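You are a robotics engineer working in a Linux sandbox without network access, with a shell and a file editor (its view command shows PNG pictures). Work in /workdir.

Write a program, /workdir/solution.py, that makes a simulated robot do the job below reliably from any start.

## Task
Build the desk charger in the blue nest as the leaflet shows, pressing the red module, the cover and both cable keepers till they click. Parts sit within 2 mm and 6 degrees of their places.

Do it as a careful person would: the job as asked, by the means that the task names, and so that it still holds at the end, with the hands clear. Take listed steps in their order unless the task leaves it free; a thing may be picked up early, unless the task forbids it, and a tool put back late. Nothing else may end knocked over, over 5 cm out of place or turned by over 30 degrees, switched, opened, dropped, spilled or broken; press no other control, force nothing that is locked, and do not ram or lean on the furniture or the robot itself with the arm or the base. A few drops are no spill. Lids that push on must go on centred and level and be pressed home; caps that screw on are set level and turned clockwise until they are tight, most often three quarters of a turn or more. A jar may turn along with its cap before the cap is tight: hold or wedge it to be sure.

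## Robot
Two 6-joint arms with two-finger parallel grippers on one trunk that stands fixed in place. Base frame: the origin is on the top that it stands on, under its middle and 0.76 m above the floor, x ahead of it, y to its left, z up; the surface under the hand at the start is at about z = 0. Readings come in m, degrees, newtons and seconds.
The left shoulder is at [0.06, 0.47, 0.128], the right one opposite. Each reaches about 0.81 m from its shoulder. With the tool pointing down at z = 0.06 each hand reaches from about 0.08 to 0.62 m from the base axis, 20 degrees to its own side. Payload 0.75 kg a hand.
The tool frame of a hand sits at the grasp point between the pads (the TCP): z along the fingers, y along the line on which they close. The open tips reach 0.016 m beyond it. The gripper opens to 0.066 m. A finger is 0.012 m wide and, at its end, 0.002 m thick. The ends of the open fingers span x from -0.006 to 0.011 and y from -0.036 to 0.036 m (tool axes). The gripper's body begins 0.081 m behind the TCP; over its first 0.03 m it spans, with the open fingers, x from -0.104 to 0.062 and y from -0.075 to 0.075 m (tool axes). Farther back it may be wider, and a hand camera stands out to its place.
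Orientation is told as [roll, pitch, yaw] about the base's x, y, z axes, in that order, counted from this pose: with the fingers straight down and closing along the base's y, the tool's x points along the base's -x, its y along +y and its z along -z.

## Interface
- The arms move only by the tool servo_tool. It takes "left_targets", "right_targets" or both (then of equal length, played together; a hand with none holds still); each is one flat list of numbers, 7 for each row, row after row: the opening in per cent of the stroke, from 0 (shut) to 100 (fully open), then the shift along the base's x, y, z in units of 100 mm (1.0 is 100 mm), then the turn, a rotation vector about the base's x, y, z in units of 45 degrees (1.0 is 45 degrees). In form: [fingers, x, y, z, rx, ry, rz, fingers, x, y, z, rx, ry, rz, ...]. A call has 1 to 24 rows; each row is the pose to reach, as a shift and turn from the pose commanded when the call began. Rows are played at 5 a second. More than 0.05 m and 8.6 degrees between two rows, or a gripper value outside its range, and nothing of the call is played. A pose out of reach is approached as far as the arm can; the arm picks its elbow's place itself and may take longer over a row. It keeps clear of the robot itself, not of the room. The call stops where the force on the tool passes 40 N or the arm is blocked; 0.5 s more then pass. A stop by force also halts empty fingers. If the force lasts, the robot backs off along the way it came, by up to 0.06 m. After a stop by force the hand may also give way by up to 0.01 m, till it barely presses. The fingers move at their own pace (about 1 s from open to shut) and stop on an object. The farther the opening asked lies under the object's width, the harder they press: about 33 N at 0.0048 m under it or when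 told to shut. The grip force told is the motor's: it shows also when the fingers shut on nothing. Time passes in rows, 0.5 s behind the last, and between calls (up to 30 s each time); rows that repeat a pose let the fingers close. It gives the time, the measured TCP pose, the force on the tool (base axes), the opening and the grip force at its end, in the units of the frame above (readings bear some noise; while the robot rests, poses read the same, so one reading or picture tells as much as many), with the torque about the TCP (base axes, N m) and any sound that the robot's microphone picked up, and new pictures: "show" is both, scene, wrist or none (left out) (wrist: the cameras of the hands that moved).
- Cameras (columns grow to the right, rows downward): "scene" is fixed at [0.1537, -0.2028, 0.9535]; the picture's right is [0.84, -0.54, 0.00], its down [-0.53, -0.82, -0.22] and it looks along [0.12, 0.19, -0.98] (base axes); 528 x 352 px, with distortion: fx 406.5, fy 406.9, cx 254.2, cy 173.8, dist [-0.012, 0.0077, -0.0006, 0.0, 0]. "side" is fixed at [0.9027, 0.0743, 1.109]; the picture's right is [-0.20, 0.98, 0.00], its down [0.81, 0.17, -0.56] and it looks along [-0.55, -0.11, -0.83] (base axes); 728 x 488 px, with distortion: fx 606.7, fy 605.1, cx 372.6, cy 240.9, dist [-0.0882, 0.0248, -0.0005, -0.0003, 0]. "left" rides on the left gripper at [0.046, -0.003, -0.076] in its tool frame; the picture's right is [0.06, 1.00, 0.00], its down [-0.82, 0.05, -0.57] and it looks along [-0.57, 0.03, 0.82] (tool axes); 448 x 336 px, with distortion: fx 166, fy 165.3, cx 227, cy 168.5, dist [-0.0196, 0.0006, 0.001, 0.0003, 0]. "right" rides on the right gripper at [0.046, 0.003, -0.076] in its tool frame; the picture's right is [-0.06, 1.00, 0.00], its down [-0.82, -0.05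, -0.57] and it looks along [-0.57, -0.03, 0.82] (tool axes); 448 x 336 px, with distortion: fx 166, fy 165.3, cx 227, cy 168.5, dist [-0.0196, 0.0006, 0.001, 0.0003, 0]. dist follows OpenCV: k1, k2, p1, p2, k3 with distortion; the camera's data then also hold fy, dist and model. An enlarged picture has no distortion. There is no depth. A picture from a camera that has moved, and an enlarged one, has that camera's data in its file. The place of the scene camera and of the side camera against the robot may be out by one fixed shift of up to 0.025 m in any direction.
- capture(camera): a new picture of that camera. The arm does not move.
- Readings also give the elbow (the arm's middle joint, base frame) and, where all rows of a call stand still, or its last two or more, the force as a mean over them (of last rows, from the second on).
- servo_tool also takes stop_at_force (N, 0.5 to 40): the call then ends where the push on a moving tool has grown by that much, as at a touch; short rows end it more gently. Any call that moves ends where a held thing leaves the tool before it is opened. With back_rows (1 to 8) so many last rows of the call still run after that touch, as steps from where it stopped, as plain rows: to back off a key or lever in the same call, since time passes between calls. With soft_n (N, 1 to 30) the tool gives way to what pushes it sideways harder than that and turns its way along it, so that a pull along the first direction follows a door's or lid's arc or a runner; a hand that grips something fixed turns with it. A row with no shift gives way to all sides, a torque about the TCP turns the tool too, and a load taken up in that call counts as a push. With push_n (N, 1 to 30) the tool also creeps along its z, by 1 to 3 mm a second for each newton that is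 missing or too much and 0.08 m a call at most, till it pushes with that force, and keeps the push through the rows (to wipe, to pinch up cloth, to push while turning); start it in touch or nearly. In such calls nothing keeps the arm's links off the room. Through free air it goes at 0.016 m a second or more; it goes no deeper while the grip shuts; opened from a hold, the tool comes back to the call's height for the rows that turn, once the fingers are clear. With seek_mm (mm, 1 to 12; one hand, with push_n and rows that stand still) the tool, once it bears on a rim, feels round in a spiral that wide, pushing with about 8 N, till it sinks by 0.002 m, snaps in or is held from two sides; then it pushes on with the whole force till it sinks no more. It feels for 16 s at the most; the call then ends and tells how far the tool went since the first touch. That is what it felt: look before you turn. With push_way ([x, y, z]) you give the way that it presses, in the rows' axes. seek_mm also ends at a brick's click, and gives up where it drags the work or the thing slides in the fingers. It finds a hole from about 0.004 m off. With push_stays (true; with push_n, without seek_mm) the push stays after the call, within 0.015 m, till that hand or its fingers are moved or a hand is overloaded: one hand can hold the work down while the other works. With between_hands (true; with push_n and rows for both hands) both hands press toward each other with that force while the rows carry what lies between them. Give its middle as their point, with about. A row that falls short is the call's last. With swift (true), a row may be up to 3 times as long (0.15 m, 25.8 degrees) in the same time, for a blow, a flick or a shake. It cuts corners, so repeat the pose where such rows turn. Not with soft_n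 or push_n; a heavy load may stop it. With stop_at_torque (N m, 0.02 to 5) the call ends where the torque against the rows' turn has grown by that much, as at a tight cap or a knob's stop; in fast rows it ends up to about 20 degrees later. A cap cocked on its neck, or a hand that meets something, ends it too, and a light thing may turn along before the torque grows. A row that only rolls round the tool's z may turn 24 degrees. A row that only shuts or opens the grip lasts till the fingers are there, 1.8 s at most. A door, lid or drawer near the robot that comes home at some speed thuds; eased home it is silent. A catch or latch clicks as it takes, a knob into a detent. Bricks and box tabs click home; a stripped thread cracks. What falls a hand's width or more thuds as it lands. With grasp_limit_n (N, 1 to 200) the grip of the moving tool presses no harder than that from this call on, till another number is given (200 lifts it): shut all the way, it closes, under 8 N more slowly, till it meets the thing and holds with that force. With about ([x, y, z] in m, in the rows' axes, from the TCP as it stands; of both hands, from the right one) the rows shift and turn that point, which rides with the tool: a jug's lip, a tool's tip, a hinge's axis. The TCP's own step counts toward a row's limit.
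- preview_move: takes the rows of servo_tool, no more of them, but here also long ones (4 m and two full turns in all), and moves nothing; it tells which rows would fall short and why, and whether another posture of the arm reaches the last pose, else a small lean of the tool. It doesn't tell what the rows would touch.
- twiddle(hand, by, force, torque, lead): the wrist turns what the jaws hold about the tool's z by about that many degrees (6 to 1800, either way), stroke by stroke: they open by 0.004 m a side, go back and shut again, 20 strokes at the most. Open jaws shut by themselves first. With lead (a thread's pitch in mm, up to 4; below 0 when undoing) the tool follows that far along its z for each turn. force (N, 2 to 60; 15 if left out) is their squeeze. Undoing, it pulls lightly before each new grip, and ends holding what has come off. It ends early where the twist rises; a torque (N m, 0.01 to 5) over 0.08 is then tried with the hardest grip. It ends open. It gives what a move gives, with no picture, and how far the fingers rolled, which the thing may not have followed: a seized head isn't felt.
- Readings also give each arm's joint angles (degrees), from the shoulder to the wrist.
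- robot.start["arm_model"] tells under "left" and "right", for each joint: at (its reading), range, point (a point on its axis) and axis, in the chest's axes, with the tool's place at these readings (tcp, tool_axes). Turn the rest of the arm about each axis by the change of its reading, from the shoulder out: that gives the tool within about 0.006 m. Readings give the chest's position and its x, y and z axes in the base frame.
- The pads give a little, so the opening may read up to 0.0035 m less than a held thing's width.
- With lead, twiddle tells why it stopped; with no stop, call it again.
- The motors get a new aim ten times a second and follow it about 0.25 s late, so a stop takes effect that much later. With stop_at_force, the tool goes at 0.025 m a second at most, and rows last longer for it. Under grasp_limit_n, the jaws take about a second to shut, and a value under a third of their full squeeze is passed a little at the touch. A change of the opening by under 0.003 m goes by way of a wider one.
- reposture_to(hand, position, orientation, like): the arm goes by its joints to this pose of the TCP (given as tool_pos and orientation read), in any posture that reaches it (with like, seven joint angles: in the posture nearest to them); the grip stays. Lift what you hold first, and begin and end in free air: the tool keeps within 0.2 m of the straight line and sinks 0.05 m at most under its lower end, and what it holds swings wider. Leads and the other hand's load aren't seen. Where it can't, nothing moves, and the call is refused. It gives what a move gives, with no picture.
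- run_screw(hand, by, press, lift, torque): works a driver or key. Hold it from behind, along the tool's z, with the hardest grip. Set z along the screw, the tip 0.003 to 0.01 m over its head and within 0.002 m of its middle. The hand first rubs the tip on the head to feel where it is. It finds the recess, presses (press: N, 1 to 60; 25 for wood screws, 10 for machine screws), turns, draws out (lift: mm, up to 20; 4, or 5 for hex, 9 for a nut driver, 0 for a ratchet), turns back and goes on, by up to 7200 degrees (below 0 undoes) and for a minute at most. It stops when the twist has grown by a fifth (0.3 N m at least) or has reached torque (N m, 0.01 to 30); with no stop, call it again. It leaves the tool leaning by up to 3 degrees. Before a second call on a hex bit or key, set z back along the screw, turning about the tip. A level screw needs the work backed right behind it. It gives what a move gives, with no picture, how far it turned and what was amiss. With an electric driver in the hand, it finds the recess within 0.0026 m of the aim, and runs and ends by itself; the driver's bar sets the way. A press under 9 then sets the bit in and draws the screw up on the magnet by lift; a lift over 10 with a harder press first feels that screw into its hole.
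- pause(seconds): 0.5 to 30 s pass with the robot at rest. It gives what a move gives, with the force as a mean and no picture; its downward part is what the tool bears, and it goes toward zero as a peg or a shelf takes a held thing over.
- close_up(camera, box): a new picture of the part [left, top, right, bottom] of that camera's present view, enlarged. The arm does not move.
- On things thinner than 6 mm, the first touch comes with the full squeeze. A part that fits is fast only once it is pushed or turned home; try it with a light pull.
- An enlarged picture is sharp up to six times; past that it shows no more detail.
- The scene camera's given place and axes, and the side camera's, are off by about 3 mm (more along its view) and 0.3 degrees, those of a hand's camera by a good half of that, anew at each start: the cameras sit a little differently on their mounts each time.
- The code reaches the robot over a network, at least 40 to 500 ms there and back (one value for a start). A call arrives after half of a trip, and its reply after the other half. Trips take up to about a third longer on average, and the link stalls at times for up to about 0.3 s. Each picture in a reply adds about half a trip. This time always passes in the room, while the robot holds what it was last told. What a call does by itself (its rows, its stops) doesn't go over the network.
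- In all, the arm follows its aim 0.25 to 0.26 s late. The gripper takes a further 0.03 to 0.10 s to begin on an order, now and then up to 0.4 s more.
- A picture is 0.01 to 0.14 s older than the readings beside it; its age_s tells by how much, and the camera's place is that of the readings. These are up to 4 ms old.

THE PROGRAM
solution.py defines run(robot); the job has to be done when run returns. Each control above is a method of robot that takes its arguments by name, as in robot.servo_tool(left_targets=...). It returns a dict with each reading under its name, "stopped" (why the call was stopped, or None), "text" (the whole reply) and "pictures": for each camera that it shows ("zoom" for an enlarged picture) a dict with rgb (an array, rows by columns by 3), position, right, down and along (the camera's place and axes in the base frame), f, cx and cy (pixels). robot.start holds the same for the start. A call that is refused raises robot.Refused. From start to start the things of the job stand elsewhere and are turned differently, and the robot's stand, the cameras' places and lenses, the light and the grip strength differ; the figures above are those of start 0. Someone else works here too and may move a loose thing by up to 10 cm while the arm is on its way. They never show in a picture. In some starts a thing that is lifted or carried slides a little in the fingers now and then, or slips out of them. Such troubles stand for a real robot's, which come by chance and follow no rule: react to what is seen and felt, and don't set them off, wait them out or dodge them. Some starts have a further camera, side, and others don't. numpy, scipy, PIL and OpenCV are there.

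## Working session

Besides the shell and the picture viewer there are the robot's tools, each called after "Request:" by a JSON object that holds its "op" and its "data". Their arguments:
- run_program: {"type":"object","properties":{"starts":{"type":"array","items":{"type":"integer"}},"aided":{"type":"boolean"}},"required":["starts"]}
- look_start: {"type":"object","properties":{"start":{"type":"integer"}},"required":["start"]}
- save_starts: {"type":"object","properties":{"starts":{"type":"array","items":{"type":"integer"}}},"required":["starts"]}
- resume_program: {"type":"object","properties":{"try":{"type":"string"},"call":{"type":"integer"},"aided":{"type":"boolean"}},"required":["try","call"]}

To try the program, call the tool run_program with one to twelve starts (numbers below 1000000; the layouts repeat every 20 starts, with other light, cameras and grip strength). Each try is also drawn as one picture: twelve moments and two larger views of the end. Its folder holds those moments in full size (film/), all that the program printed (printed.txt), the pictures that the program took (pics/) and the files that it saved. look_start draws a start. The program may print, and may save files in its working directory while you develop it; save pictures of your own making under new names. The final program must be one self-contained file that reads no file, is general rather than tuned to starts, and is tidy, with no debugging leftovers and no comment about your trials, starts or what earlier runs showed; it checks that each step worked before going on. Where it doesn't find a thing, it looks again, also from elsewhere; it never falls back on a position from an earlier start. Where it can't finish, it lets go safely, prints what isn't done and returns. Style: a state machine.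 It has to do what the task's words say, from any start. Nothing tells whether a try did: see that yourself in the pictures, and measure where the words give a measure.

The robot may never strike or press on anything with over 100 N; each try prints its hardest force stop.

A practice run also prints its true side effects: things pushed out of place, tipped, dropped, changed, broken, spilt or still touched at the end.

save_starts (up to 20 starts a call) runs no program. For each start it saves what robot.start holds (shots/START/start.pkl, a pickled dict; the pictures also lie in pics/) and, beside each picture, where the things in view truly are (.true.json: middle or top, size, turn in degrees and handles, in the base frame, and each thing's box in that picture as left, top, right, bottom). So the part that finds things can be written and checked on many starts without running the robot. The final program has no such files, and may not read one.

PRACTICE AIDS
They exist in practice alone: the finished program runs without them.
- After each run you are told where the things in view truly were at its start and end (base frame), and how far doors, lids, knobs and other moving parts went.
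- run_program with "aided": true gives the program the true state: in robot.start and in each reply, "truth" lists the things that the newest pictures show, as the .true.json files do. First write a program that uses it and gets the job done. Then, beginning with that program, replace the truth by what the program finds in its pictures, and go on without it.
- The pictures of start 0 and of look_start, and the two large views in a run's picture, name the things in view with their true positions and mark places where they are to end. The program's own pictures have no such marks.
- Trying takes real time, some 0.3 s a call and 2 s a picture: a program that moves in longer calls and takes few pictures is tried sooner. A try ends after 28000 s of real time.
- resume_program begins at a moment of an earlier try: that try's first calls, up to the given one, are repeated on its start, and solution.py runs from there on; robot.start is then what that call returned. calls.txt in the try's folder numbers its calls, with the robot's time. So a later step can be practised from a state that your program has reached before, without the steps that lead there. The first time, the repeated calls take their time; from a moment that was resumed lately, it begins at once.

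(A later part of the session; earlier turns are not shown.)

```bash
cd /workdir && cat src/j_bench.py src/f_arm.py
```

```text
# ---------------------------------------------------------------- moving and looking

def spread(mm, degrees):
    return np.array([mm] * 3 + [degrees] * 3, float)


def sliding(mm, degrees):
    """The spread of a thing that stays on its level."""
    return np.array([mm, mm, 0.05 * mm, 0.05 * degrees, 0.05 * degrees, degrees])


def raised(T, height):
    return shift(0, 0, height) @ T


ANY = 1e3
WORK_AREA = box((70, 590), (-420, 400), (0,), None).points


class Bench:
    """The robot, and the things on the table as far as they are known."""

    def __init__(self, robot):
        self.robot, self.belief = Link(robot), Belief()
        self.arms = [Arm(self.robot, side) for side in ('left', 'right')]
        for arm in self.arms:
            self.belief.admit(arm, arm.SPREAD)
            self.belief.admit(arm.camera, spread(1.6, 0.2))
        pictures = robot.start['pictures']
        self.overheads = [Camera(name, pictures[name], camera_pose(pictures[name])) for name in ('scene', 'side') if name in pictures]
        for camera in self.overheads:
            self.belief.admit(camera, spread(15, 0.3))
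        self.tray, self.nest = Thing(TRAY, np.eye(4)), Thing(NEST, np.eye(4))
        self.parts, self.missing = [], [Thing(step.kind, np.eye(4)) for step in STEPS]
        self.fitted, self.refuted = {}, []
        self.clutter = np.zeros(Room.SHAPE, np.float32)

    def room(self, without=None):
        return Room(self.tray, [t for t in [self.nest] + self.parts if t is not without and not t.holder], self.clutter)

    def work(self):
        """The nest and what is fitted in it."""
        return [self.nest, *self.fitted.values()]

    def loose(self):
        return [part for part in self.parts if part not in self.work() and not part.holder]

    def go(self, goal):
        """Takes the working arm's tool to a pose in free air."""
        self.travel(self.arm, self.arm.aim(goal))

    def travel(self, arm, joints):
        load = [apply(t.local, t.kind.model.point[::7]) for t in self.parts if t.holder is arm]
        arm.follow(route(arm, joints, self.room(), *load))

    def park(self, arm):
        if abs(arm.joints[0]) < 140:
            self.travel(arm, arm.folded(150))

    def use(self, arm):
        """Makes this the working arm; the other one gets out of the way."""
        for other in self.arms:
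            if other is not arm:
                self.park(other)
        self.arm = arm
        if not arm.calibrated:
            self.calibrate()

    def nearest_arm(self, point):
        """The arm to look at a point with; the working one if it is near enough."""
        return min(self.arms, key=lambda arm: np.linalg.norm((point - arm.shoulder)[:2]) - 70 * (arm is self.arm))

    def picture(self, point, field):
        arm = self.arm
        picture = arm.camera.close_up(self.robot, point, field)
        arm.note(camera_pose(picture) @ inv(arm.mount))
        self.belief.age(arm)
        return View(picture, arm.camera.pose, arm.camera)

    def view_of(self, point, distance, field, earlier=()):
        """Goes where the hand's camera sees the point, from another side than in the earlier views, and looks."""
        rays = [unit(point - view.camera[:3, 3]) for view in earlier]
        room = self.room()
        for farther in (0, 30, 70):
            tool = vantage(self.arm, point, distance + farther, room, rays)
            if tool is not None:
                self.arm.opening = Arm.STROKE
                self.go(tool)
                return self.picture(point, field)
        raise Trouble('there is no place to look from')

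    def shade(self, view, thing):
        """Tells the view where its camera is, and what may stand before the thing."""
        view.refresh()
        eye, middle, arm = view.camera[:3, 3], thing.middle, view.source.holder
        view.blockers = [(f.kind.model, f.pose) for f in arm.fingers()] if arm and thing.kind not in FINGERS.values() else []
        for other in [self.tray, self.nest] + self.parts:
            share = np.clip((other.middle - eye) @ (middle - eye) / ((middle - eye) @ (middle - eye)), 0, 1)
            distance = np.linalg.norm(eye + share * (middle - eye) - other.middle)
            if other is not thing and distance < (other.kind.model.size + thing.kind.model.size) / 2:
                view.blockers.append((other.kind.model, other.pose))

    def track(self, view, thing, slack=None, need=0.4, along=()):
        """Corrects the belief by a view of a thing, and tells if it was seen.

        It may have moved by about the slack, and then the things in along have moved with it.
        """
        belief, camera = self.belief, view.source
        self.shade(view, thing)
        T, support, info = belief.sight(view, camera, thing)
        if slack is not None:
            wider = belief.sight(view, camera, thing, slack)
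            if wider[1] > support + 0.07:
                T, support, info = wider
        if support < need:
            return False
        info = tempered(info, thing.kind.model, T, view.camera[:3, 3])
        if belief.surprise(thing, camera, T, info) > 4.5:
            if slack is None:
                return False
            belief.loosen(list(dict.fromkeys([thing, *along])), slack)
        belief.relate(thing, camera, T, info)
        return True

    def showing(self, view, thing):
        """The length of the thing's edges that the view shows."""
        self.shade(view, thing)
        contour = Contour(view, thing.kind.model, thing.pose)
        if len(contour.index) <= 5:
            return 0.0
        contour.lay(thing.pose)
        return contour.length

    def track_work(self, view):
        """Corrects the belief about the nest and the large parts in it, and tells if they were seen."""
        lengths = {thing: self.showing(view, thing) for thing in self.work() if thing.kind.model.size > 60}
        seen = False
        for thing in sorted(lengths, key=lengths.get, reverse=True):
            if lengths[thing] > 90 and not (thing.kind is BOARD and 'top cover' in self.fitted):
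                slack = sliding(2, 1.5) if not seen and lengths[thing] > 0.6 * max(lengths.values()) else None
                seen |= (seen or slack is not None) and self.track(view, thing, slack, along=self.work())
        return seen

    def adopt(self, view, thing, T):
        """Starts the belief about a thing afresh from its pose in the latest view."""
        thing.local = T
        self.belief.admit(thing, spread(30, 10))
        self.shade(view, thing)
        T, _, info = fit(thing.kind.model, T, [view], (2.5, 1.6, 1.0), (T, np.diag(1 / spread(1, 2) ** 2)))
        info = tempered(info + np.diag(1 / spread(2, 3) ** 2), thing.kind.model, T, view.camera[:3, 3])
        self.belief.relate(thing, view.source, T, info)

    def ground(self, thing, tolerance=(3.0, 9.0)):
        """Takes in that a thing lies flat on the table, if it seems to."""
        kind, T = thing.kind, thing.pose
        up = max((twin[:3, :3] @ axis for twin in kind.twins for axis in kind.rests), key=lambda axis: T[2, :3] @ axis)
        if kind is GUIDE and abs(up[2]) < 0.5:
            up = unit(T[2, :3] * (1, 1, 0))
        flat = kind.resting(aligning(T[:3, :3] @ up, Z) @ T[:3, :3], thing.middle, 0)
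        miss = gap(flat, T)
        if abs(miss[2]) < tolerance[0] and np.linalg.norm(miss[3:]) < tolerance[1]:
            tilt = 0.03 if kind in (NEST, TRAY) else 2.0 if kind is GUIDE and up[2] > 0.5 else 0.7
            self.belief.assume(thing, WORLD, flat, (ANY, ANY, 0.15, tilt, tilt, ANY))

    def balance(self, view):
        """Learns a camera's colour cast from the grey tray, and returns the view without it."""
        self.shade(view, self.tray)
        top = apply(self.tray.pose, TRAY.model.skin[TRAY.model.skin_normal[:, 2] > 0.9][::20])
        pixels = view.project(top[view.free(top)])[0]
        if len(pixels) < 50:
            return view
        grey = np.median(view.sample(view.rgb, pixels[None])[0], axis=0)
        change = np.clip((0.985, 1, 1.015) * grey[1:2] / grey, 0.9, 1.1).astype(np.float32)
        view.source.gain = view.source.gain * change
        return View(dict(view.picture, rgb=view.picture['rgb'] * change), view.camera, view.source)

    def calibrate(self):
        """Learns the working arm's errors from views of the nest, the tray and its own fingers."""
        arm, views = self.arm, []
        self.find_nest()
        for finger in arm.fingers():
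            views = views or [self.picture(apply(arm.pose, (0, 0, -4)), 76)]
            self.track(views[0], finger, need=0.3)
        for _ in range(3):
            views.append(self.view_of(self.nest.middle, 175, 175, views[1:]))
            if not self.track(views[-1], self.nest, need=0.35):
                self.find_nest()
        view = self.view_of(self.tray.middle, 270, 400)
        self.track(view, self.tray, need=0.3)
        self.balance(view)
        arm.calibrated = True

    def find_nest(self, view=None, reach=125):
        """Finds the nest, by default with the hand's camera, and with it what is fitted in it."""
        nest, belief = self.nest, self.belief
        view = view or self.view_of(nest.middle, 250, 330)
        self.shade(view, nest)
        others = [blocker for blocker in view.blockers if blocker[0] not in [part.kind.model for part in self.work()]]

        def judged(T):
            view.blockers = others + [(part.kind.model, T @ inv(nest.pose) @ part.pose) for part in self.fitted.values()]
            T, _, info = fit(NEST.model, T, [view], (4, 2.5, 1.6, 1.0), (T, np.diag(1 / spread(5, 2) ** 2)))
            return Sighting(view, NEST.model, T), info

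        view.blockers = others
        firmness = (0, 0, 1, 99, 99, 0) if view.source in self.overheads else (0,) * 6
        poses = [s.T for s in recognise(view, NEST, nest.middle, reach, None, firmness)[:3]] + [nest.pose]
        best, info = max((judged(twin_near(NEST, T, nest.pose)) for T in poses), key=lambda rival: rival[0].score)
        if best.support < 0.4 or best.colour < 0.6:
            raise Trouble('the nest is not where it was')
        info = tempered(info, NEST.model, best.T, view.camera[:3, 3])
        if belief.surprise(nest, view.source, best.T, info) > 4.5:
            moved = best.T @ inv(nest.pose)
            for thing in self.work():
                thing.local = moved @ thing.local
            belief.loosen(self.work(), spread(30, 10))
            self.shake_work()
        belief.relate(nest, view.source, best.T, info)
        self.ground(nest, (40, 15))

    def shake_work(self):
        """Allows that the fitted parts have moved within their play."""
        for first in range(1, min(len(self.work()), 3)):
            self.belief.loosen(self.work()[first:], sliding(0.3, 0.3))

    def locate(self, part, place, reach):
        """Looks at a place from two sides or more, and tells whether the part lies there."""
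        kind, model = part.kind, part.kind.model
        room, views, rivals = self.room(without=part), [], []

        def verdict(T):
            T = fit(model, T, views, (6, 4, 2.5), (T, np.diag(1 / spread(4, 12) ** 2)), 300)[0]
            hold = T, np.diag(1 / spread(0.5, 1.5) ** 2)
            seen = [Sighting(view, model, fit(model, T, [view], (2.5, 1.6, 1.0), hold, 300)[0]) for view in views]
            return np.mean([s.score for s in seen]), np.mean([s.support for s in seen]), np.mean([s.colour for s in seen]), T

        for count in range(1, 5):
            part.local = shift(*(place - part.middle)) @ part.local
            views.append(self.view_of(place, 125 + 0.45 * model.size, 1.1 * model.size + 2 * reach, views))
            self.shade(views[-1], part)
            fresh = [s.T for s in recognise(views[-1], kind, place, reach, room)]
            rivals = sorted(map(verdict, distinct(kind, [rival[3] for rival in rivals[:4]] + fresh, 8)), key=lambda r: -r[0])
            kept = distinct(kind, [rival[3] for rival in rivals], 4)
            rivals = [rival for rival in rivals if any(rival[3] is T for T in kept)]
            score, support, colour, T = rivals[0] if rivals else (0, 0, 0, None)
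            if support < 0.4 or colour < 0.55:
                if count > 1:
                    return False
                continue
            place, reach = apply(T, model.middle), 7
            if count > 1 and (len(rivals) < 2 or score - rivals[1][0] > 0.09 - 0.02 * count):
                break
        self.adopt(views[-1], part, T)
        self.belief.assume(part, WORLD, T, spread(0.8, 50 / model.size))
        self.ground(part)
        return True

    def find_fixtures(self, view):
        """Finds the tray and the nest in a top view."""
        for fixture in (self.tray, self.nest):
            kind = fixture.kind
            view.refresh()
            rivals = [recognise(view.crop(place, kind.model.size + 110), kind, place, 25, None, (0, 0, 0, 99, 99, 0))[0]
                      for place in likely_places(view, kind, 2)]
            best = max(rivals, key=lambda rival: rival.score, default=None)
            if best is None or best.support < 0.35:
                raise Trouble('the tray or the nest is not in sight')
            fixture.local = best.T
            self.belief.admit(fixture, spread(30, 10))
            self.belief.assume(fixture, view.source, best.T, (1.5, 1.5, 4, 0.3, 0.3, 0.3))
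            self.ground(fixture, (60, 15))

    def overview(self, number):
        """A top view: first from each fixed camera, then from a hand over each part of the table; at last None."""
        if number < len(self.overheads):
            for arm in self.arms:
                self.park(arm)
            view = self.overheads[number].panorama(self.robot, WORK_AREA, 1.5)
            self.track(view, self.tray, need=0.3)
            return self.balance(view)
        for x, y in list(itertools.product((480, 350, 220), (-180, 0, 180)))[number - len(self.overheads):]:
            place = np.array([x, self.tray.middle[1] + y, 0])
            self.use(self.nearest_arm(place))
            view = self.view_of(place, 270, 280)
            return top_view([view.picture], view.source, place + box(120, 130, (0,), None).points, 1.5)
        return None

    def lose(self, part):
        self.parts.remove(part)
        self.missing.append(part)

    def judge(self, view, part):
        """How well a view bears out that a part lies near where it is believed to be."""
        self.shade(view, part)
        near = view.crop(part.middle, part.kind.model.size + 30)
        return Sighting(near, part.kind.model, self.belief.sight(near, view.source, part, sliding(1, 2))[0])

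    def scan(self, view):
        """Checks the loose parts that a top view shows, and looks in it for the missing ones."""
        view.refresh()
        for part in self.loose():
            seen = self.judge(view, part)
            if seen.share > 0.7 and (seen.support < 0.3 or seen.colour < 0.4):
                self.lose(part)
        spots = view.on_level(np.moveaxis(np.indices(view.shape[::-1])[::-1], 0, -1), 0)
        strange = foreign(view, self.tray) & (self.room().fence(spots) > 0)
        for thing in [self.nest] + self.parts:
            strange &= ~silhouette(view, apply(thing.pose, thing.kind.model.hull), 3)
        for large in (True, False, False):
            kinds = dict.fromkeys(part.kind for part in self.missing if (part.kind.model.size > 60) == large)
            offers = [offer for kind in kinds for offer in self.offers(view, kind, strange)]
            for _, kind, T in sorted(offers, key=lambda offer: -offer[0]):
                part = next((part for part in self.missing if part.kind is kind), None)
                hull = apply(T, kind.model.hull)
                if part and not any(self.overlap(other, apply(T, kind.model.middle), kind) for other in self.parts):
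                    self.enter(part, T, view.source)
                    strange &= ~silhouette(view, hull, 3)
        if view.source in self.overheads:
            cells = Room.cells(spots[cv2.morphologyEx(strange.astype(np.uint8), cv2.MORPH_OPEN, np.ones((9, 9))) > 0])
            self.clutter = np.zeros(Room.SHAPE, np.float32)
            self.clutter[cells[:, 0], cells[:, 1]] = 1

    @staticmethod
    def overlap(thing, middle, kind):
        model, local = thing.kind.model, apply(inv(thing.pose), middle)
        return np.linalg.norm(local - np.clip(local, model.low, model.high)) < 0.16 * kind.model.size

    def enter(self, part, T, camera):
        part.local = T
        self.belief.admit(part, spread(30, 10))
        self.belief.assume(part, camera, T, spread(1.5, 4))
        self.missing.remove(part)
        self.parts.append(part)

    def offers(self, view, kind, strange):
        """Scores, with kind and pose, for where a missing part may be among the strange pixels of a top view."""
        size, room, offers = kind.model.size, self.room(), []
        for place in likely_places(view, kind, 7, strange if size < 60 else None):
            self.shade(view, Thing(kind, shift(*(place - kind.model.middle))))
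            doubts = sum(other is kind and np.linalg.norm((spot - place)[:2]) < 20 for other, spot in self.refuted)
            for seen in recognise(view.crop(place, size + 40), kind, place, 10, room, (0, 0, 1, 0.2, 0.2, 0))[:2]:
                inner, near, far = (silhouette(view, apply(seen.T, kind.model.hull), margin) for margin in (-1, 2, 8))
                if seen.support > 0.3 and seen.colour > 0.5:
                    alone = strange[inner].mean() - 1.5 * strange[far & ~near].mean()
                    offers.append((seen.score + 0.4 * alone - 0.25 * doubts, kind, seen.T))
            if len(distinct(kind, [T for score, _, T in offers if score > 0.65], 2)) >= sum(part.kind is kind for part in self.missing):
                break
        return offers


# ---------------------------------------------------------------- the arms

class Trouble(Exception):
    """Something did not go as planned."""


class Link:
    """The robot's controls, and a count of the clicks that it has heard."""

    def __init__(self, robot):
        self.robot, self.start, self.clicks = robot, robot.start, 0

    def __call__(self, control, **arguments):
        try:
            reply = getattr(self.robot, control)(**arguments)
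        except self.robot.Refused as refusal:
            raise Trouble(f'the robot refused a call ({refusal})') from refusal
        self.clicks += any(sound in str(reply.get('heard')) for sound in ('snap', 'click'))
        return reply


class Arm:
    """One arm: its kinematics, what is known of its errors, and its moves.

    The joints are the heading, the upper arm's lean, the elbow's bend, and the wrist's roll,
    pitch and roll. Goals are true poses of the tool.
    """

    UPPER, FORE, HAND, STROKE = 305.94, 300.0, 199.7, 66.0
    LOW, HIGH = np.array([-155, -84, 19, -120, 15, -167]), np.array([155, 77, 158, 120, 120, 167])
    # The error of the readings: a fixed part for each joint, two sags, and a part that changes with posture.
    SPREAD = np.array([0.8, 0.8, 0.6, 3.0, 1.2, 3.0, 0.3, 0.3, 0.03, 0.04, 0.05, 0.1, 0.1, 0.12])
    PASSING = slice(8, 14)
    STIFFNESS = np.array([0.75, 4.6, 3.9, 0.4, 1.0, 0.2])  # N m per degree

    def __init__(self, robot, side):
        self.robot, self.side, self.sign = robot, side, 1 if side == 'right' else -1
        self.shoulder = np.array([60.0, -470.0 * self.sign, 128.1])
        self.error, self.slot, self.calibrated = np.zeros(14), None, False
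        self.droop, self.friction = np.zeros(6), np.array([0.27, 0.7, 0.3, 0.1, 0.22, 0.27])
        self.take(robot.start)
        self.command, self.opening, self.noted = self.reading, self.STROKE, self.joints
        picture = robot.start['pictures'][side]
        self.mount = inv(self.reading) @ camera_pose(picture)
        self.camera = Camera(side, picture, self.mount, self)

    def forward(self, q):
        q = np.moveaxis(np.asarray(q, float), -1, 0)
        waist = spin(Z, q[0])
        upper, fore = waist @ spin(Y, q[1]), waist @ spin(Y, q[1] + q[2])
        R = fore @ spin(Z, q[3]) @ spin(Y, q[4]) @ spin(Z, q[5])
        return pose(R, self.shoulder + upper[..., 2] * self.UPPER + fore[..., 2] * self.FORE + R[..., 2] * self.HAND)

    def inverse(self, T):
        x, y, z = np.moveaxis(T[..., :3, 3] - T[..., :3, 2] * self.HAND - self.shoulder, -1, 0)
        bend = np.arccos(np.clip((x * x + y * y + z * z - self.UPPER ** 2 - self.FORE ** 2) / (2 * self.UPPER * self.FORE), -1, 1))
        lean = np.arctan2(np.hypot(x, y), z) - np.arctan2(self.FORE * np.sin(bend), self.UPPER + self.FORE * np.cos(bend))
        heading, lean, bend = np.degrees([np.arctan2(y, x), lean, bend])
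        M = np.swapaxes(spin(Z, heading) @ spin(Y, lean + bend), -1, -2) @ T[..., :3, :3]
        wrist = np.arctan2(M[..., 1, 2], M[..., 0, 2]), np.arccos(np.clip(M[..., 2, 2], -1, 1)), np.arctan2(M[..., 2, 1], -M[..., 2, 0])
        return np.stack([heading, lean, bend, *np.degrees(wrist)], -1)

    @staticmethod
    def loads(q):
        """How hard the arm's weight pulls on the shoulder and on the elbow, about 1 at full stretch."""
        upper, fore = np.sin(np.radians(q[..., 1])), np.sin(np.radians(q[..., 1] + q[..., 2]))
        return 0.65 * upper + 0.45 * fore, fore

    def terms(self, q):
        """The matrix that turns the error's parts into errors of the joints."""
        B = np.zeros(q.shape + (14,))
        B[..., :6] = B[..., self.PASSING] = np.eye(6)
        B[..., 1, 6], B[..., 2, 7] = self.loads(q)
        return B

    def true_pose(self, q):
        return self.forward(q + self.terms(q) @ self.error)

    @property
    def pose(self):
        return self.true_pose(self.joints)

    def aim(self, T):
        """The joint readings at which the tool truly has this pose."""
        q = self.inverse(T)
        return q - self.terms(q) @ self.error

    def fingers(self):
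        return [Thing(FINGERS[s], shift(0, s * self.width / 2, 0), self) for s in SIDES]

    def slope(self):
        """How the tool's pose depends on the error's parts."""
        q = self.joints + self.terms(self.joints) @ self.error
        here = self.forward(q)
        return np.array([gap(T, here) for T in self.forward(q + 0.01 * np.eye(6))]).T * 100 @ self.terms(q)

    def correct(self, step):
        self.error = self.error + step

    def strain(self, T):
        """A cost for coming near the joints' limits; infinite beyond them."""
        q = self.aim(T)
        room = np.minimum(q - self.LOW, self.HIGH - q)
        cost = (np.clip(1 - room / (10, 10, 22, 50, 12, 14), 0, 1) ** 2).sum(-1)
        return np.where((room > 0).all(-1), cost, np.inf)

    def take(self, reply):
        def value(name):
            return np.array(reply[f'{self.side}_{name}'], float)

        self.note(pose(Rotation.from_euler('xyz', value('orientation'), degrees=True).as_matrix() @ DOWN, value('tool_pos') * 1000))
        self.width, self.force = float(value('grip_width')) * 1000, value('ft_force')

    def note(self, reading):
        self.reading, self.joints = reading, self.inverse(reading)

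    def offset(self, q):
        """By how much the command has to exceed the joint readings for the arm to stay there."""
        shoulder, elbow = self.loads(q)
        return self.droop + np.multiply.outer(shoulder, (0, -1.3, 0, 0, 0, 0)) + np.multiply.outer(elbow, (0, 0, -0.6, 0, 0, 0))

    def play(self, commands, **options):
        """Runs through commanded poses. Returns why it was stopped, or None."""
        for first in range(0, len(commands), 20):
            chunk = commands[first:first + 20]
            rows = [np.r_[100 * self.opening / self.STROKE, gap(T, self.command) / (100, 100, 100, 45, 45, 45)] for T in chunk]
            reply = self.robot('servo_tool', **{f'{self.side}_targets': np.ravel(rows).tolist()}, **options)
            self.take(reply)
            self.command = chunk[-1]
            if reply['stopped']:
                self.command = self.reading
                return reply['stopped']
        return None

    def follow(self, way, free=True, **options):
        """Moves through joint readings, leading each joint by its friction, and learns from where it ends."""
        way = np.array(way)
        sense = np.clip(np.diff(way, axis=0, prepend=[self.joints]) / 0.02, -1, 1)
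        leading = way + sense * self.friction
        aims = np.vstack([leading, leading[-1], way[-1]]) + self.offset(np.vstack([way, way[-1], way[-1]]))
        commands, last = [], self.inverse(self.command)
        for q in aims:
            for count in itertools.count(1):
                poses = self.forward(np.linspace(last, q, count + 1))
                if all(np.linalg.norm(A[:3, 3] - B[:3, 3]) < 42 and angle(A @ inv(B)) < 8 for A, B in zip(poses, poses[1:])):
                    break
            commands += list(poses[1:])
            last = q
        stopped = self.play(commands, **options)
        if free and stopped:
            raise Trouble(f'the {self.side} hand met something on its way')
        if free:
            miss = np.clip(way[-1] - self.joints, -0.5, 0.5)
            self.droop += 0.25 * miss
            self.friction = np.clip(self.friction + 0.08 * miss * sense[-1], 0.03, 1.2)
        return stopped

    def glide(self, goal, stride=8.0, free=True, **options):
        """Moves the tool along a straight line, stride mm in each row."""
        start = self.pose
        step = gap(goal, start)
        count = int(max(np.linalg.norm(step[:3]) / stride, np.linalg.norm(step[3:]) / 5)) + 1
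        return self.follow(self.aim(np.array([nudged(start, step * k / count) for k in range(1, count + 1)])), free, **options)

    def settle(self, goal, tolerance, tries=4):
        """Nudges the tool till it is within the tolerances along the base's axes."""
        for _ in range(tries):
            if (np.abs(gap(goal, self.pose)[:3]) < tolerance).all():
                return
            self.glide(goal)

    def bear_down(self, point, force):
        """Pushes straight down at a point of the tool frame; the arm has to be in touch there, or nearly."""
        heights = (self.forward(self.joints + np.vstack([np.zeros(6), np.eye(6)])) @ np.r_[point, 1])[:, 2]
        levers = np.degrees(heights[0] - heights[1:]) / 1000
        lead = force * levers / self.STIFFNESS + self.friction * np.clip(levers / 0.05, -1, 1)
        aims = np.linspace(self.inverse(self.command), self.joints + self.offset(self.joints) + lead, 5)[1:]
        return self.play(list(self.forward(aims)) + [self.forward(aims[-1])])

    def grip(self, opening, **options):
        self.opening = float(np.clip(opening, 0, self.STROKE))
        self.play([self.command] * 3, **options)

    def anchor(self):
        """Makes the commanded pose a known one again; the hand has to be in free air."""
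        T = self.forward(self.joints + self.offset(self.joints))
        orientation = Rotation.from_matrix(T[:3, :3] @ DOWN).as_euler('xyz', degrees=True)
        self.take(self.robot('reposture_to', hand=self.side, position=(T[:3, 3] / 1000).tolist(), orientation=orientation.tolist()))
        self.command = T

    def folded(self, heading):
        """The joints with the hand drawn in, this far round from straight ahead towards the other arm."""
        R = rot(Z * heading * self.sign)
        return self.inverse(pose(R @ DOWN, R @ (200, 0, 0) + self.shoulder * (1, 1, 0) + (0, 0, 200)))
```

```bash
cd /workdir && cat src/c_parts.py src/g_belief.py
```

```text
# ---------------------------------------------------------------- the things of the job

SIDES = (-1, 1)
NEST_FLOOR, TRAY_TOP = 16.0, 12.0


def nest_solids():
    pocket = outline(56.6, 29.5, 4.9)
    return [box(80, 45, (0, 12.3), 'steel', fillet=0.4), box(68.45, 39.35, (12.3, 21), 'navy', 4.1, fillet=0.4),
            loft([(pocket, NEST_FLOOR), (pocket, 21)], None), loft([(pocket, 17.6), (outline(58.2, 31.2, 4.9), 21)], None)]


def tray_solids():
    return [box(175, 100, (0, TRAY_TOP), 'steel', 8, fillet=0.5)]


def housing_solids():
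    solids = [box(56, 29, (0, 20), 'white', 4.65, fillet=0.5), box(53.1, 26.1, (6.3, 20), None, 2.3),
              box(39.3, 26.1, (3.2, 6.3), None), box((-56, -53.1), 11.05, (6.3, 20), None)]
    for s in SIDES:
        solids += [box((53.1, 56), (4.55 * s, 21.55 * s), (6.3, 20), None), box(34.85, (15.85 * s, 22.25 * s), (3.2, 6.3), 'white')]
    return solids + [lathe(31.1 * s, -18, [(1.95, 6.3), (1.95, 10.9), (0.55, 14.8)], 'white', 12) for s in SIDES]


def board_solids():
    holes = [(-31, -18, 2.4), (31, -18, 2.4), (27, 4, 2.4), (-1, -10, 1.45), (-1, 10, 1.45)]
    chips = [(-16, 18, 3, 1.5, 'black'), (21, -12, 2, 2, 'black'), (-18, -18, 2.5, 2, 'black'),
             (12, 18, 0.85, 1.5, 'gold'), (29, -9, 0.8, 1.5, 'gold'), (-10, -18, 0.8, 1.5, 'gold')]
    solids = [box(36, 23, (0, 1.6), 'green', 2.1)]
    solids += [box((x - a, x + a), (y - a, y + a), (0, 1.6), None) for x, y, a in holes]
    solids += [box((x - a, x + a), (y - b, y + b), (1.6, 2.2), colour) for x, y, a, b, colour in chips]
    solids += [box((-28.9, -13.1), (5.4 * s, 10.9 * s), (1.6, 20.85), 'yellow', fillet=1) for s in SIDES]
    solids += [box((-31.85, -10.15), 5.4, (1.6, 21.25), 'black'), box((9.5, 16.5), 11.95, (1.6, 6.55), 'black'),
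               box((11.62, 14.38), 9.55, (1.6, 6.55), None)]
    for x in (-31, 22, 31):
        solids += [lathe(x, 18, [(3.3, 1.6), (3.3, 12.5)], 'black', 16, fillet=0.5),
                   lathe(x, 18, [(2.9, 12.2), (2.9, 12.5)], 'metal', 16, paint=True)]
    return solids


def guide_solids():
    return [lathe(0, 0, [(6, 3.9), (6, 26)], 'mint', 24, fillet=0.4), lathe(0, 0, [(0.65, 0), (1.85, 2.7), (1.85, 3.9)], 'mint', 12),
            lathe(0, 0, [(2.5, 26), (2.5, 27.6), (0.85, 32)], 'mint', 12)]


def cooler_solids():
    fins = [box((1.35 * s, 5 * s), (y - 0.73, y + 0.73), (4, 26), 'metal') for s in SIDES for y in np.linspace(-14.27, 14.27, 7)]
    return [box(1.35, 15, (4, 26), 'metal')] + fins + [lathe(0, 10 * s, [(0.2, 0), (1, 2.3), (1, 4)], 'metal', 10) for s in SIDES]


def module_solids():
    return [box(2.95, 13, (18.1, 22), 'red', fillet=0.4), box(0.8, 13, (4.5, 18.1), 'red'), box(0.8, 9.1, (0, 4.5), 'gold')] + [
        box((0.8 * s, 2.7 * s), 8, (4.7, 16.8), 'black') for s in SIDES]


def block_solids(colour, half):
    return [box((-9.05, 3.92), half, (0, 21), colour, fillet=0.3), box((3.92, 7.7), half - 2.37, (0, 21), colour),
            box((7.7, 9.05), half, (0, 21), colour, fillet=0.3)] + [
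        box((-8.2, -4.47), (3.17 * s, 4.95 * s), (20.7, 21), 'gold', paint=True) for s in SIDES]


def cover_solids():
    solids = [box(56, 29, (0, 18), 'white', 4.9, fillet=0.6), box(53.6, 26.6, (0, 16), None, 2.7),
              box((-56, -53.6), 10.9, (0, 11), None), box((23.7, 30.4), (0.65, 7.35), (16, 18), None)]
    solids += [box((53.6, 56), (4.6 * s, 21.4 * s), (0, 11), None) for s in SIDES]
    return solids + [box((x - 2.7, x + 2.7), 5.25, (16, 18), None) for x in (-32, -8)]


def keeper_solids():
    return [box(7, 13, (2.95, 16), 'grey', 3.05, fillet=0.3), box(2.25, 4.9, (0, 2.95), 'grey', fillet=0.4),
            box(7, 0.96, (12, 16), None), loft([(circle(0, 12, 2.5, 14), x) for x in (-7, 7)], None, axis=0)]


def finger_solids(s):
    return [loft([(outline((-2.2, 7.9), (0.1 * s, 1.7 * s)), 16), (outline((-21.3, 17.9), (5.4 * s, 24.7 * s)), -36)], 'black')]


class Kind:
    """What is known about one sort of thing, in its own frame; z is up when it is fitted.

    rests: its axes that may point up when it lies loose.
    stands: those on which it may be put down on the way.
    turns: how many times it looks the same in a full turn about z.
    faces: for each axis along which the fingers may close, the width and the flat
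        patches (u0, u1, v0, v1) in the two other axes.
    anchors: the points that the fingers may aim at.
    """

    def __init__(self, solids, spacing, cell, rests=(Z,), stands=(Z,), turns=1, faces=None, anchors=()):
        self.solids, self.spacing, self.cell = solids, spacing, cell
        self.rests, self.stands, self.faces, self.anchors = rests, stands, faces, anchors
        self.twins = np.array([turn(Z, 360 * k / turns) for k in range(turns)])

    def model(self):
        return Model(self.solids, self.spacing, self.cell)

    def resting(self, R, place, floor):
        """The pose that has this rotation, its middle over the place and its lowest point on the floor."""
        middle = R @ self.model.middle
        return pose(R, (place[0] - middle[0], place[1] - middle[1], floor - (self.model.hull @ R[2]).min()))


def block_kind(colour, half):
    sides = (Z, X, -X, Y, -Y, -Z)
    return Kind(block_solids(colour, half), 1.0, 0.4, sides, sides, anchors=[(0, 0, 10.5)],
                faces={0: (18.1, [(-half, half, 0, 21)]), 1: (2 * half, [(-9, 4, 0, 21), (7.7, 9, 0, 21)]), 2: (21, [(-9, 9, -half, half)])})


NEST = Kind(nest_solids(), 2.5, 0.7, turns=2)
TRAY = Kind(tray_solids(), 3.0, 2.0, turns=2)
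FINGERS = {s: Kind(finger_solids(s), 1.2, 0.7) for s in SIDES}
HOUSING = Kind(housing_solids(), 2.0, 0.6, faces={1: (58, [(-50, 50, 0, 20)])}, anchors=[(0, 0, 10)])
BOARD = Kind(board_solids(), 1.5, 0.5, faces={1: (21.8, [(-28.5, -13.5, 2, 20.5)])}, anchors=[(-20, 0, 11)])
GUIDE = Kind(guide_solids(), 1.0, 0.4, (Z, X), (X,), 24, {1: (12, [(-4, 4, 4, 26)])}, [(0, 0, 17)])
COOLER = Kind(cooler_solids(), 1.2, 0.3, (X, Z, Y, -Z), (X, Y, -Z), 2,
              {0: (10, [(-15, 15, 4, 26)]), 1: (30, [(-5, 5, 4, 26)])}, [(0, 0, 17)])
MODULE = Kind(module_solids(), 1.0, 0.3, (X, Z, -Z), (X,), 2,
              {1: (26, [(-3, 3, 18, 22), (-1, 1, 4.5, 18)])}, [(0, 0, 15), (0, 0, 18)])
INLET, ORANGE_PORT, BLUE_PORT = block_kind('black', 13), block_kind('orange', 10.5), block_kind('blue', 10.5)
COVER = Kind(cover_solids(), 2.0, 0.6, faces={1: (58, [(-50, 50, 0, 18)])}, anchors=[(0, 0, 10)])
KEEPER = Kind(keeper_solids(), 1.0, 0.4, (Z, X, Y, -Z), (Z, X, Y, -Z), 2,
              {0: (14, [(-10, 10, 3, 16)]), 1: (26, [(-4.5, 4.5, 3, 16)])}, [(0, 0, 9.5)])

# The leaflet's steps. seat is the part's pose in its base, sink how far it goes down after it
# first meets the base, and press the spot, in its own frame, that is pushed till it clicks.
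Step = collections.namedtuple('Step', 'name kind base seat sink press', defaults=[None])
STEPS = [
    Step('lower housing', HOUSING, 'nest', shift(0, 0, NEST_FLOOR), 4.6),
    Step('main board', BOARD, 'lower housing', shift(0, 0, 6.7), 8.3),
    Step('light guide', GUIDE, 'main board', shift(27, 4, -2.3), 3.9),
    Step('cooling block', COOLER, 'main board', shift(-1, 0, -2.4), 4),
    Step('red module', MODULE, 'main board', shift(13, 0, 2), 4.5, (0, 0, 22)),
    Step('mains inlet', INLET, 'lower housing', shift(-48.6, 0, 6.8) @ turn(Z, 180), 13.2),
    Step('orange port block', ORANGE_PORT, 'lower housing', shift(48.6, -13.1, 6.8), 13.2),
    Step('blue port block', BLUE_PORT, 'lower housing', shift(48.6, 13.1, 6.8), 13.2),
    Step('top cover', COVER, 'lower housing', shift(0, 0, 17.8), 2.6, (5, 0, 18)),
    Step('first cable keeper', KEEPER, 'top cover', shift(-8, 0, 15.05), 2.95, (0, 0, 16)),
    Step('second cable keeper', KEEPER, 'top cover', shift(-32, 0, 15.05), 2.95, (0, 0, 16)),
]


# ---------------------------------------------------------------- what is believed about the room

class Thing:
    """A part, a fixture or a camera. Its local pose is in the base frame, or in its holder's tool frame."""

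    def __init__(self, kind, local, holder=None):
        self.kind, self.local, self.holder, self.slot = kind, local, holder, None

    @property
    def pose(self):
        return self.holder.pose @ self.local if self.holder else self.local

    @property
    def middle(self):
        return apply(self.pose, self.kind.model.middle)

    def correct(self, step):
        self.local = nudged(self.local, step)


class Camera(Thing):
    def __init__(self, name, picture, local, holder=None):
        super().__init__(None, local, holder)
        self.name, self.f, self.centre = name, picture['f'], np.array([picture['cx'], picture['cy']])
        self.shape, self.gain = np.array(picture['rgb'].shape[1::-1]), np.ones(3, np.float32)

    def close_up(self, robot, point, field):
        """An enlarged picture of a field that wide, in mm, round a point."""
        local = apply(inv(self.pose), point)
        size = self.shape * np.clip(field / local[2] * self.f / self.shape[1], 1 / 6, 1)
        corner = np.clip(local[:2] / local[2] * self.f + self.centre - size / 2, 0, self.shape - size)
        return self.enlarged(robot, corner, size)

    def enlarged(self, robot, corner, size):
        picture = robot('close_up', camera=self.name, box=np.r_[corner, corner + size].tolist())['pictures']['zoom']
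        return dict(picture, rgb=picture['rgb'] * self.gain)

    def panorama(self, robot, area, resolution):
        """A view of a level area as if the camera looked straight down, joined from enlarged pictures."""
        local = apply(inv(self.pose), area)
        pixels = (local[:, :2] / local[:, 2:] * self.f + self.centre).astype(np.float32)
        low, high = np.maximum(pixels.min(0), 0), np.minimum(pixels.max(0), self.shape)
        size = self.shape / (resolution * local[:, 2].mean() / self.f)
        counts = np.ceil((high - low - 6) / (size - 6)).astype(int)
        tiles = []
        for corner in itertools.product(*(np.linspace(a, b, n) for a, b, n in zip(low, high - size, counts))):
            frame = outline(*np.c_[corner, corner + size]).astype(np.float32)
            if cv2.intersectConvexConvex(frame, cv2.convexHull(pixels))[0] > 100:
                tiles.append(self.enlarged(robot, np.array(corner), size))
        return top_view(tiles, self, area, resolution)


def top_view(tiles, source, area, resolution):
    """Joins pictures from one camera; rows of the result run along y and columns along x."""
    def lens(picture):
        return np.array([[picture['f'], 0, picture['cx']], [0, picture['f'], picture['cy']], [0, 0, 1]])

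    camera = pose(np.c_[Y, X, -Z], source.pose[:3, 3])
    cy, cx, _ = (camera[:3, 3] - area.min(0)) * resolution
    top = dict(f=camera[2, 3] * resolution, cx=cx, cy=cy)
    total = np.zeros((*(np.ptp(area[:, :2], axis=0) * resolution).astype(int), 4), np.float32)
    for tile in tiles:
        fade = np.outer(*(np.minimum(np.arange(n), np.arange(n)[::-1]) for n in tile['rgb'].shape[:2])).astype(np.float32)
        warp = lens(top) @ (inv(camera) @ source.pose)[:3, :3] @ np.linalg.inv(lens(tile))
        total += cv2.warpPerspective(np.dstack([tile['rgb'] * fade[..., None], fade]), warp, total.shape[1::-1])
    return View(dict(top, rgb=total[..., :3] / (total[..., 3:] + 1e-6)), camera, source)


WORLD = Thing(None, np.eye(4))


class Belief:
    """A Kalman filter over the arms' errors and the poses of the cameras and things."""

    def __init__(self):
        self.members, self.P = [], np.zeros((0, 0))

    def admit(self, member, spread):
        """Takes in an arm or thing, or forgets what was known of it, with these standard deviations."""
        if member.slot is None:
            member.slot = slice(len(self.P), len(self.P) + len(spread))
            self.members.append(member)
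            self.P = np.pad(self.P, (0, len(spread)))
        self.P[member.slot], self.P[:, member.slot] = 0, 0
        self.P[member.slot, member.slot] = np.diag(np.square(spread))

    def slope(self, thing, point):
        """How the thing's motion at a point, in the base's axes, depends on the state."""
        J = np.zeros((6, len(self.P)))
        tool = thing.holder.pose if thing.holder else np.eye(4)
        if thing.slot:
            J[:, thing.slot] = lever(point - (tool @ thing.local)[:3, 3]) @ both(tool)
        if thing.holder:
            J[:, thing.holder.slot] = lever(point - tool[:3, 3]) @ thing.holder.slope()
        return J

    def doubt(self, thing, other):
        """The covariance of the thing's pose against the other's, in the base's axes."""
        point = thing.pose[:3, 3]
        H = self.slope(thing, point) - self.slope(other, point)
        return H @ self.P @ H.T

    def relate(self, thing, other, T, info):
        """Takes in that the thing has pose T if the other is where it is believed to be."""
        start = other.pose
        relative, moved = inv(start) @ T, np.zeros(len(self.P))
        for _ in range(3):
            now, frame = thing.pose, other.pose
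            axes = both(start @ inv(frame))
            H = axes @ (self.slope(thing, now[:3, 3]) - self.slope(other, now[:3, 3]))
            gain = self.P @ H.T @ np.linalg.solve(np.eye(6) + info @ H @ self.P @ H.T, info)
            step = gain @ (axes @ gap(frame @ relative, now) + H @ moved) - moved
            for member in self.members:
                member.correct(step[member.slot])
            moved += step
            if np.abs(step).max() < 0.3:
                break
        self.P -= gain @ H @ self.P
        self.P = (self.P + self.P.T) / 2

    def assume(self, thing, other, T, spread):
        """As relate, with a standard deviation for each of the other's axes."""
        axes = both(other.pose)
        self.relate(thing, other, T, axes @ np.diag(1 / np.square(spread)) @ axes.T)

    def loosen(self, things, spread):
        """Allows that the things have moved together by about that much."""
        G = np.zeros((len(self.P), 6))
        centre = apply(things[0].local, things[0].kind.model.middle)
        for thing in things:
            G[thing.slot] = lever(thing.local[:3, 3] - centre) * spread
        self.P += G @ G.T

    def age(self, arm):
        """Lets the part of the arm's error that changes with posture fade as the arm moves."""
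        kept = np.exp(-np.linalg.norm(arm.joints - arm.noted) / 60)
        rows = np.arange(len(self.P))[arm.slot][arm.PASSING]
        arm.error[arm.PASSING] *= kept
        self.P[rows] *= kept
        self.P[:, rows] *= kept
        self.P[rows, rows] += (1 - kept ** 2) * arm.SPREAD[arm.PASSING] ** 2
        arm.noted = arm.joints

    def hand(self, thing, holder):
        """Passes a thing to an arm, or with None to the room."""
        self.age(holder or thing.holder)
        T = thing.pose
        before = self.slope(thing, T[:3, 3])
        thing.holder, thing.local = holder, inv(holder.pose) @ T if holder else T
        after = self.slope(thing, T[:3, 3])
        own = after[:, thing.slot].copy()
        after[:, thing.slot] = 0
        A = np.eye(len(self.P))
        A[thing.slot] = np.linalg.solve(own, before - after)
        self.P = A @ self.P @ A.T

    def sight(self, view, camera, thing, slack=None):
        """Finds a thing in a view near where it is believed to be, or within the slack of that.

        Returns its pose, the share of its edges found and the information in them.
        """
        model, T = thing.kind.model, thing.pose
        scale = view.f / view.project(thing.middle)[1]
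        doubt = self.doubt(thing, camera) + np.diag([0.01, 0.01, 0.01, 0.02, 0.02, 0.02])
        if slack is not None:
            axes = lever(T[:3, 3] - thing.middle) @ both(thing.holder.pose if thing.holder else np.eye(4))
            doubt += axes @ np.diag(np.square(slack)) @ axes.T
        ray, centred = unit(thing.middle - view.camera[:3, 3]), lever(thing.middle - T[:3, 3])
        across = (np.eye(3) - np.outer(ray, ray)) @ centred[:3]
        blur = scale * np.sqrt(np.trace(across @ doubt @ across.T) / 2 + np.trace(doubt[3:, 3:]) * (0.004 * model.size) ** 2)
        prior, fine = (T, np.linalg.inv(6 * doubt)), (2.5, 1.6, 1.0)
        if blur > 0.2 * scale * model.size:
            T = Matcher(view, 110 / (scale * model.size)).best(model, T, 3 * blur)[1]
        widths = [w for w in (14, 9, 6, 4) if w < min(1.3 * blur, 0.04 * scale * model.size)] + list(fine)
        found = [fit(model, T, [view], widths, prior)]
        if blur > 2.5:
            found += [fit(model, anneal(model, prior[0], view, doubt, seed), [view], fine, prior) for seed in range(1 + 2 * (blur > 6))]
        return max(found, key=lambda result: result[1] - 0.004 * gap(result[0], prior[0]) @ (6 * prior[1]) @ gap(result[0], prior[0]))

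    def surprise(self, thing, other, T, info):
        """How far a measured pose is from the believed one, in standard deviations."""
        miss = gap(T, thing.pose)
        return float(np.sqrt(abs(miss @ np.linalg.solve(np.eye(6) + info @ self.doubt(thing, other), info @ miss))))


def tempered(info, model, T, eye):
    """The information of a fit, less what is lost because the model is not exact."""
    middle = apply(T, model.middle)
    ray = middle - eye
    floor = np.zeros((6, 6))
    floor[:3, :3] = (0.1 ** 2 + (0.0005 * np.linalg.norm(ray)) ** 2) * np.eye(3) + np.outer(ray, ray) * (0.25 / model.size) ** 2
    floor[3:, 3:] = (np.eye(3) - 0.7 * np.outer(unit(ray), unit(ray))) * (30 / model.size) ** 2
    floor = lever(T[:3, 3] - middle) @ floor @ lever(T[:3, 3] - middle).T
    return np.linalg.solve(np.eye(6) + info @ floor, info)
```

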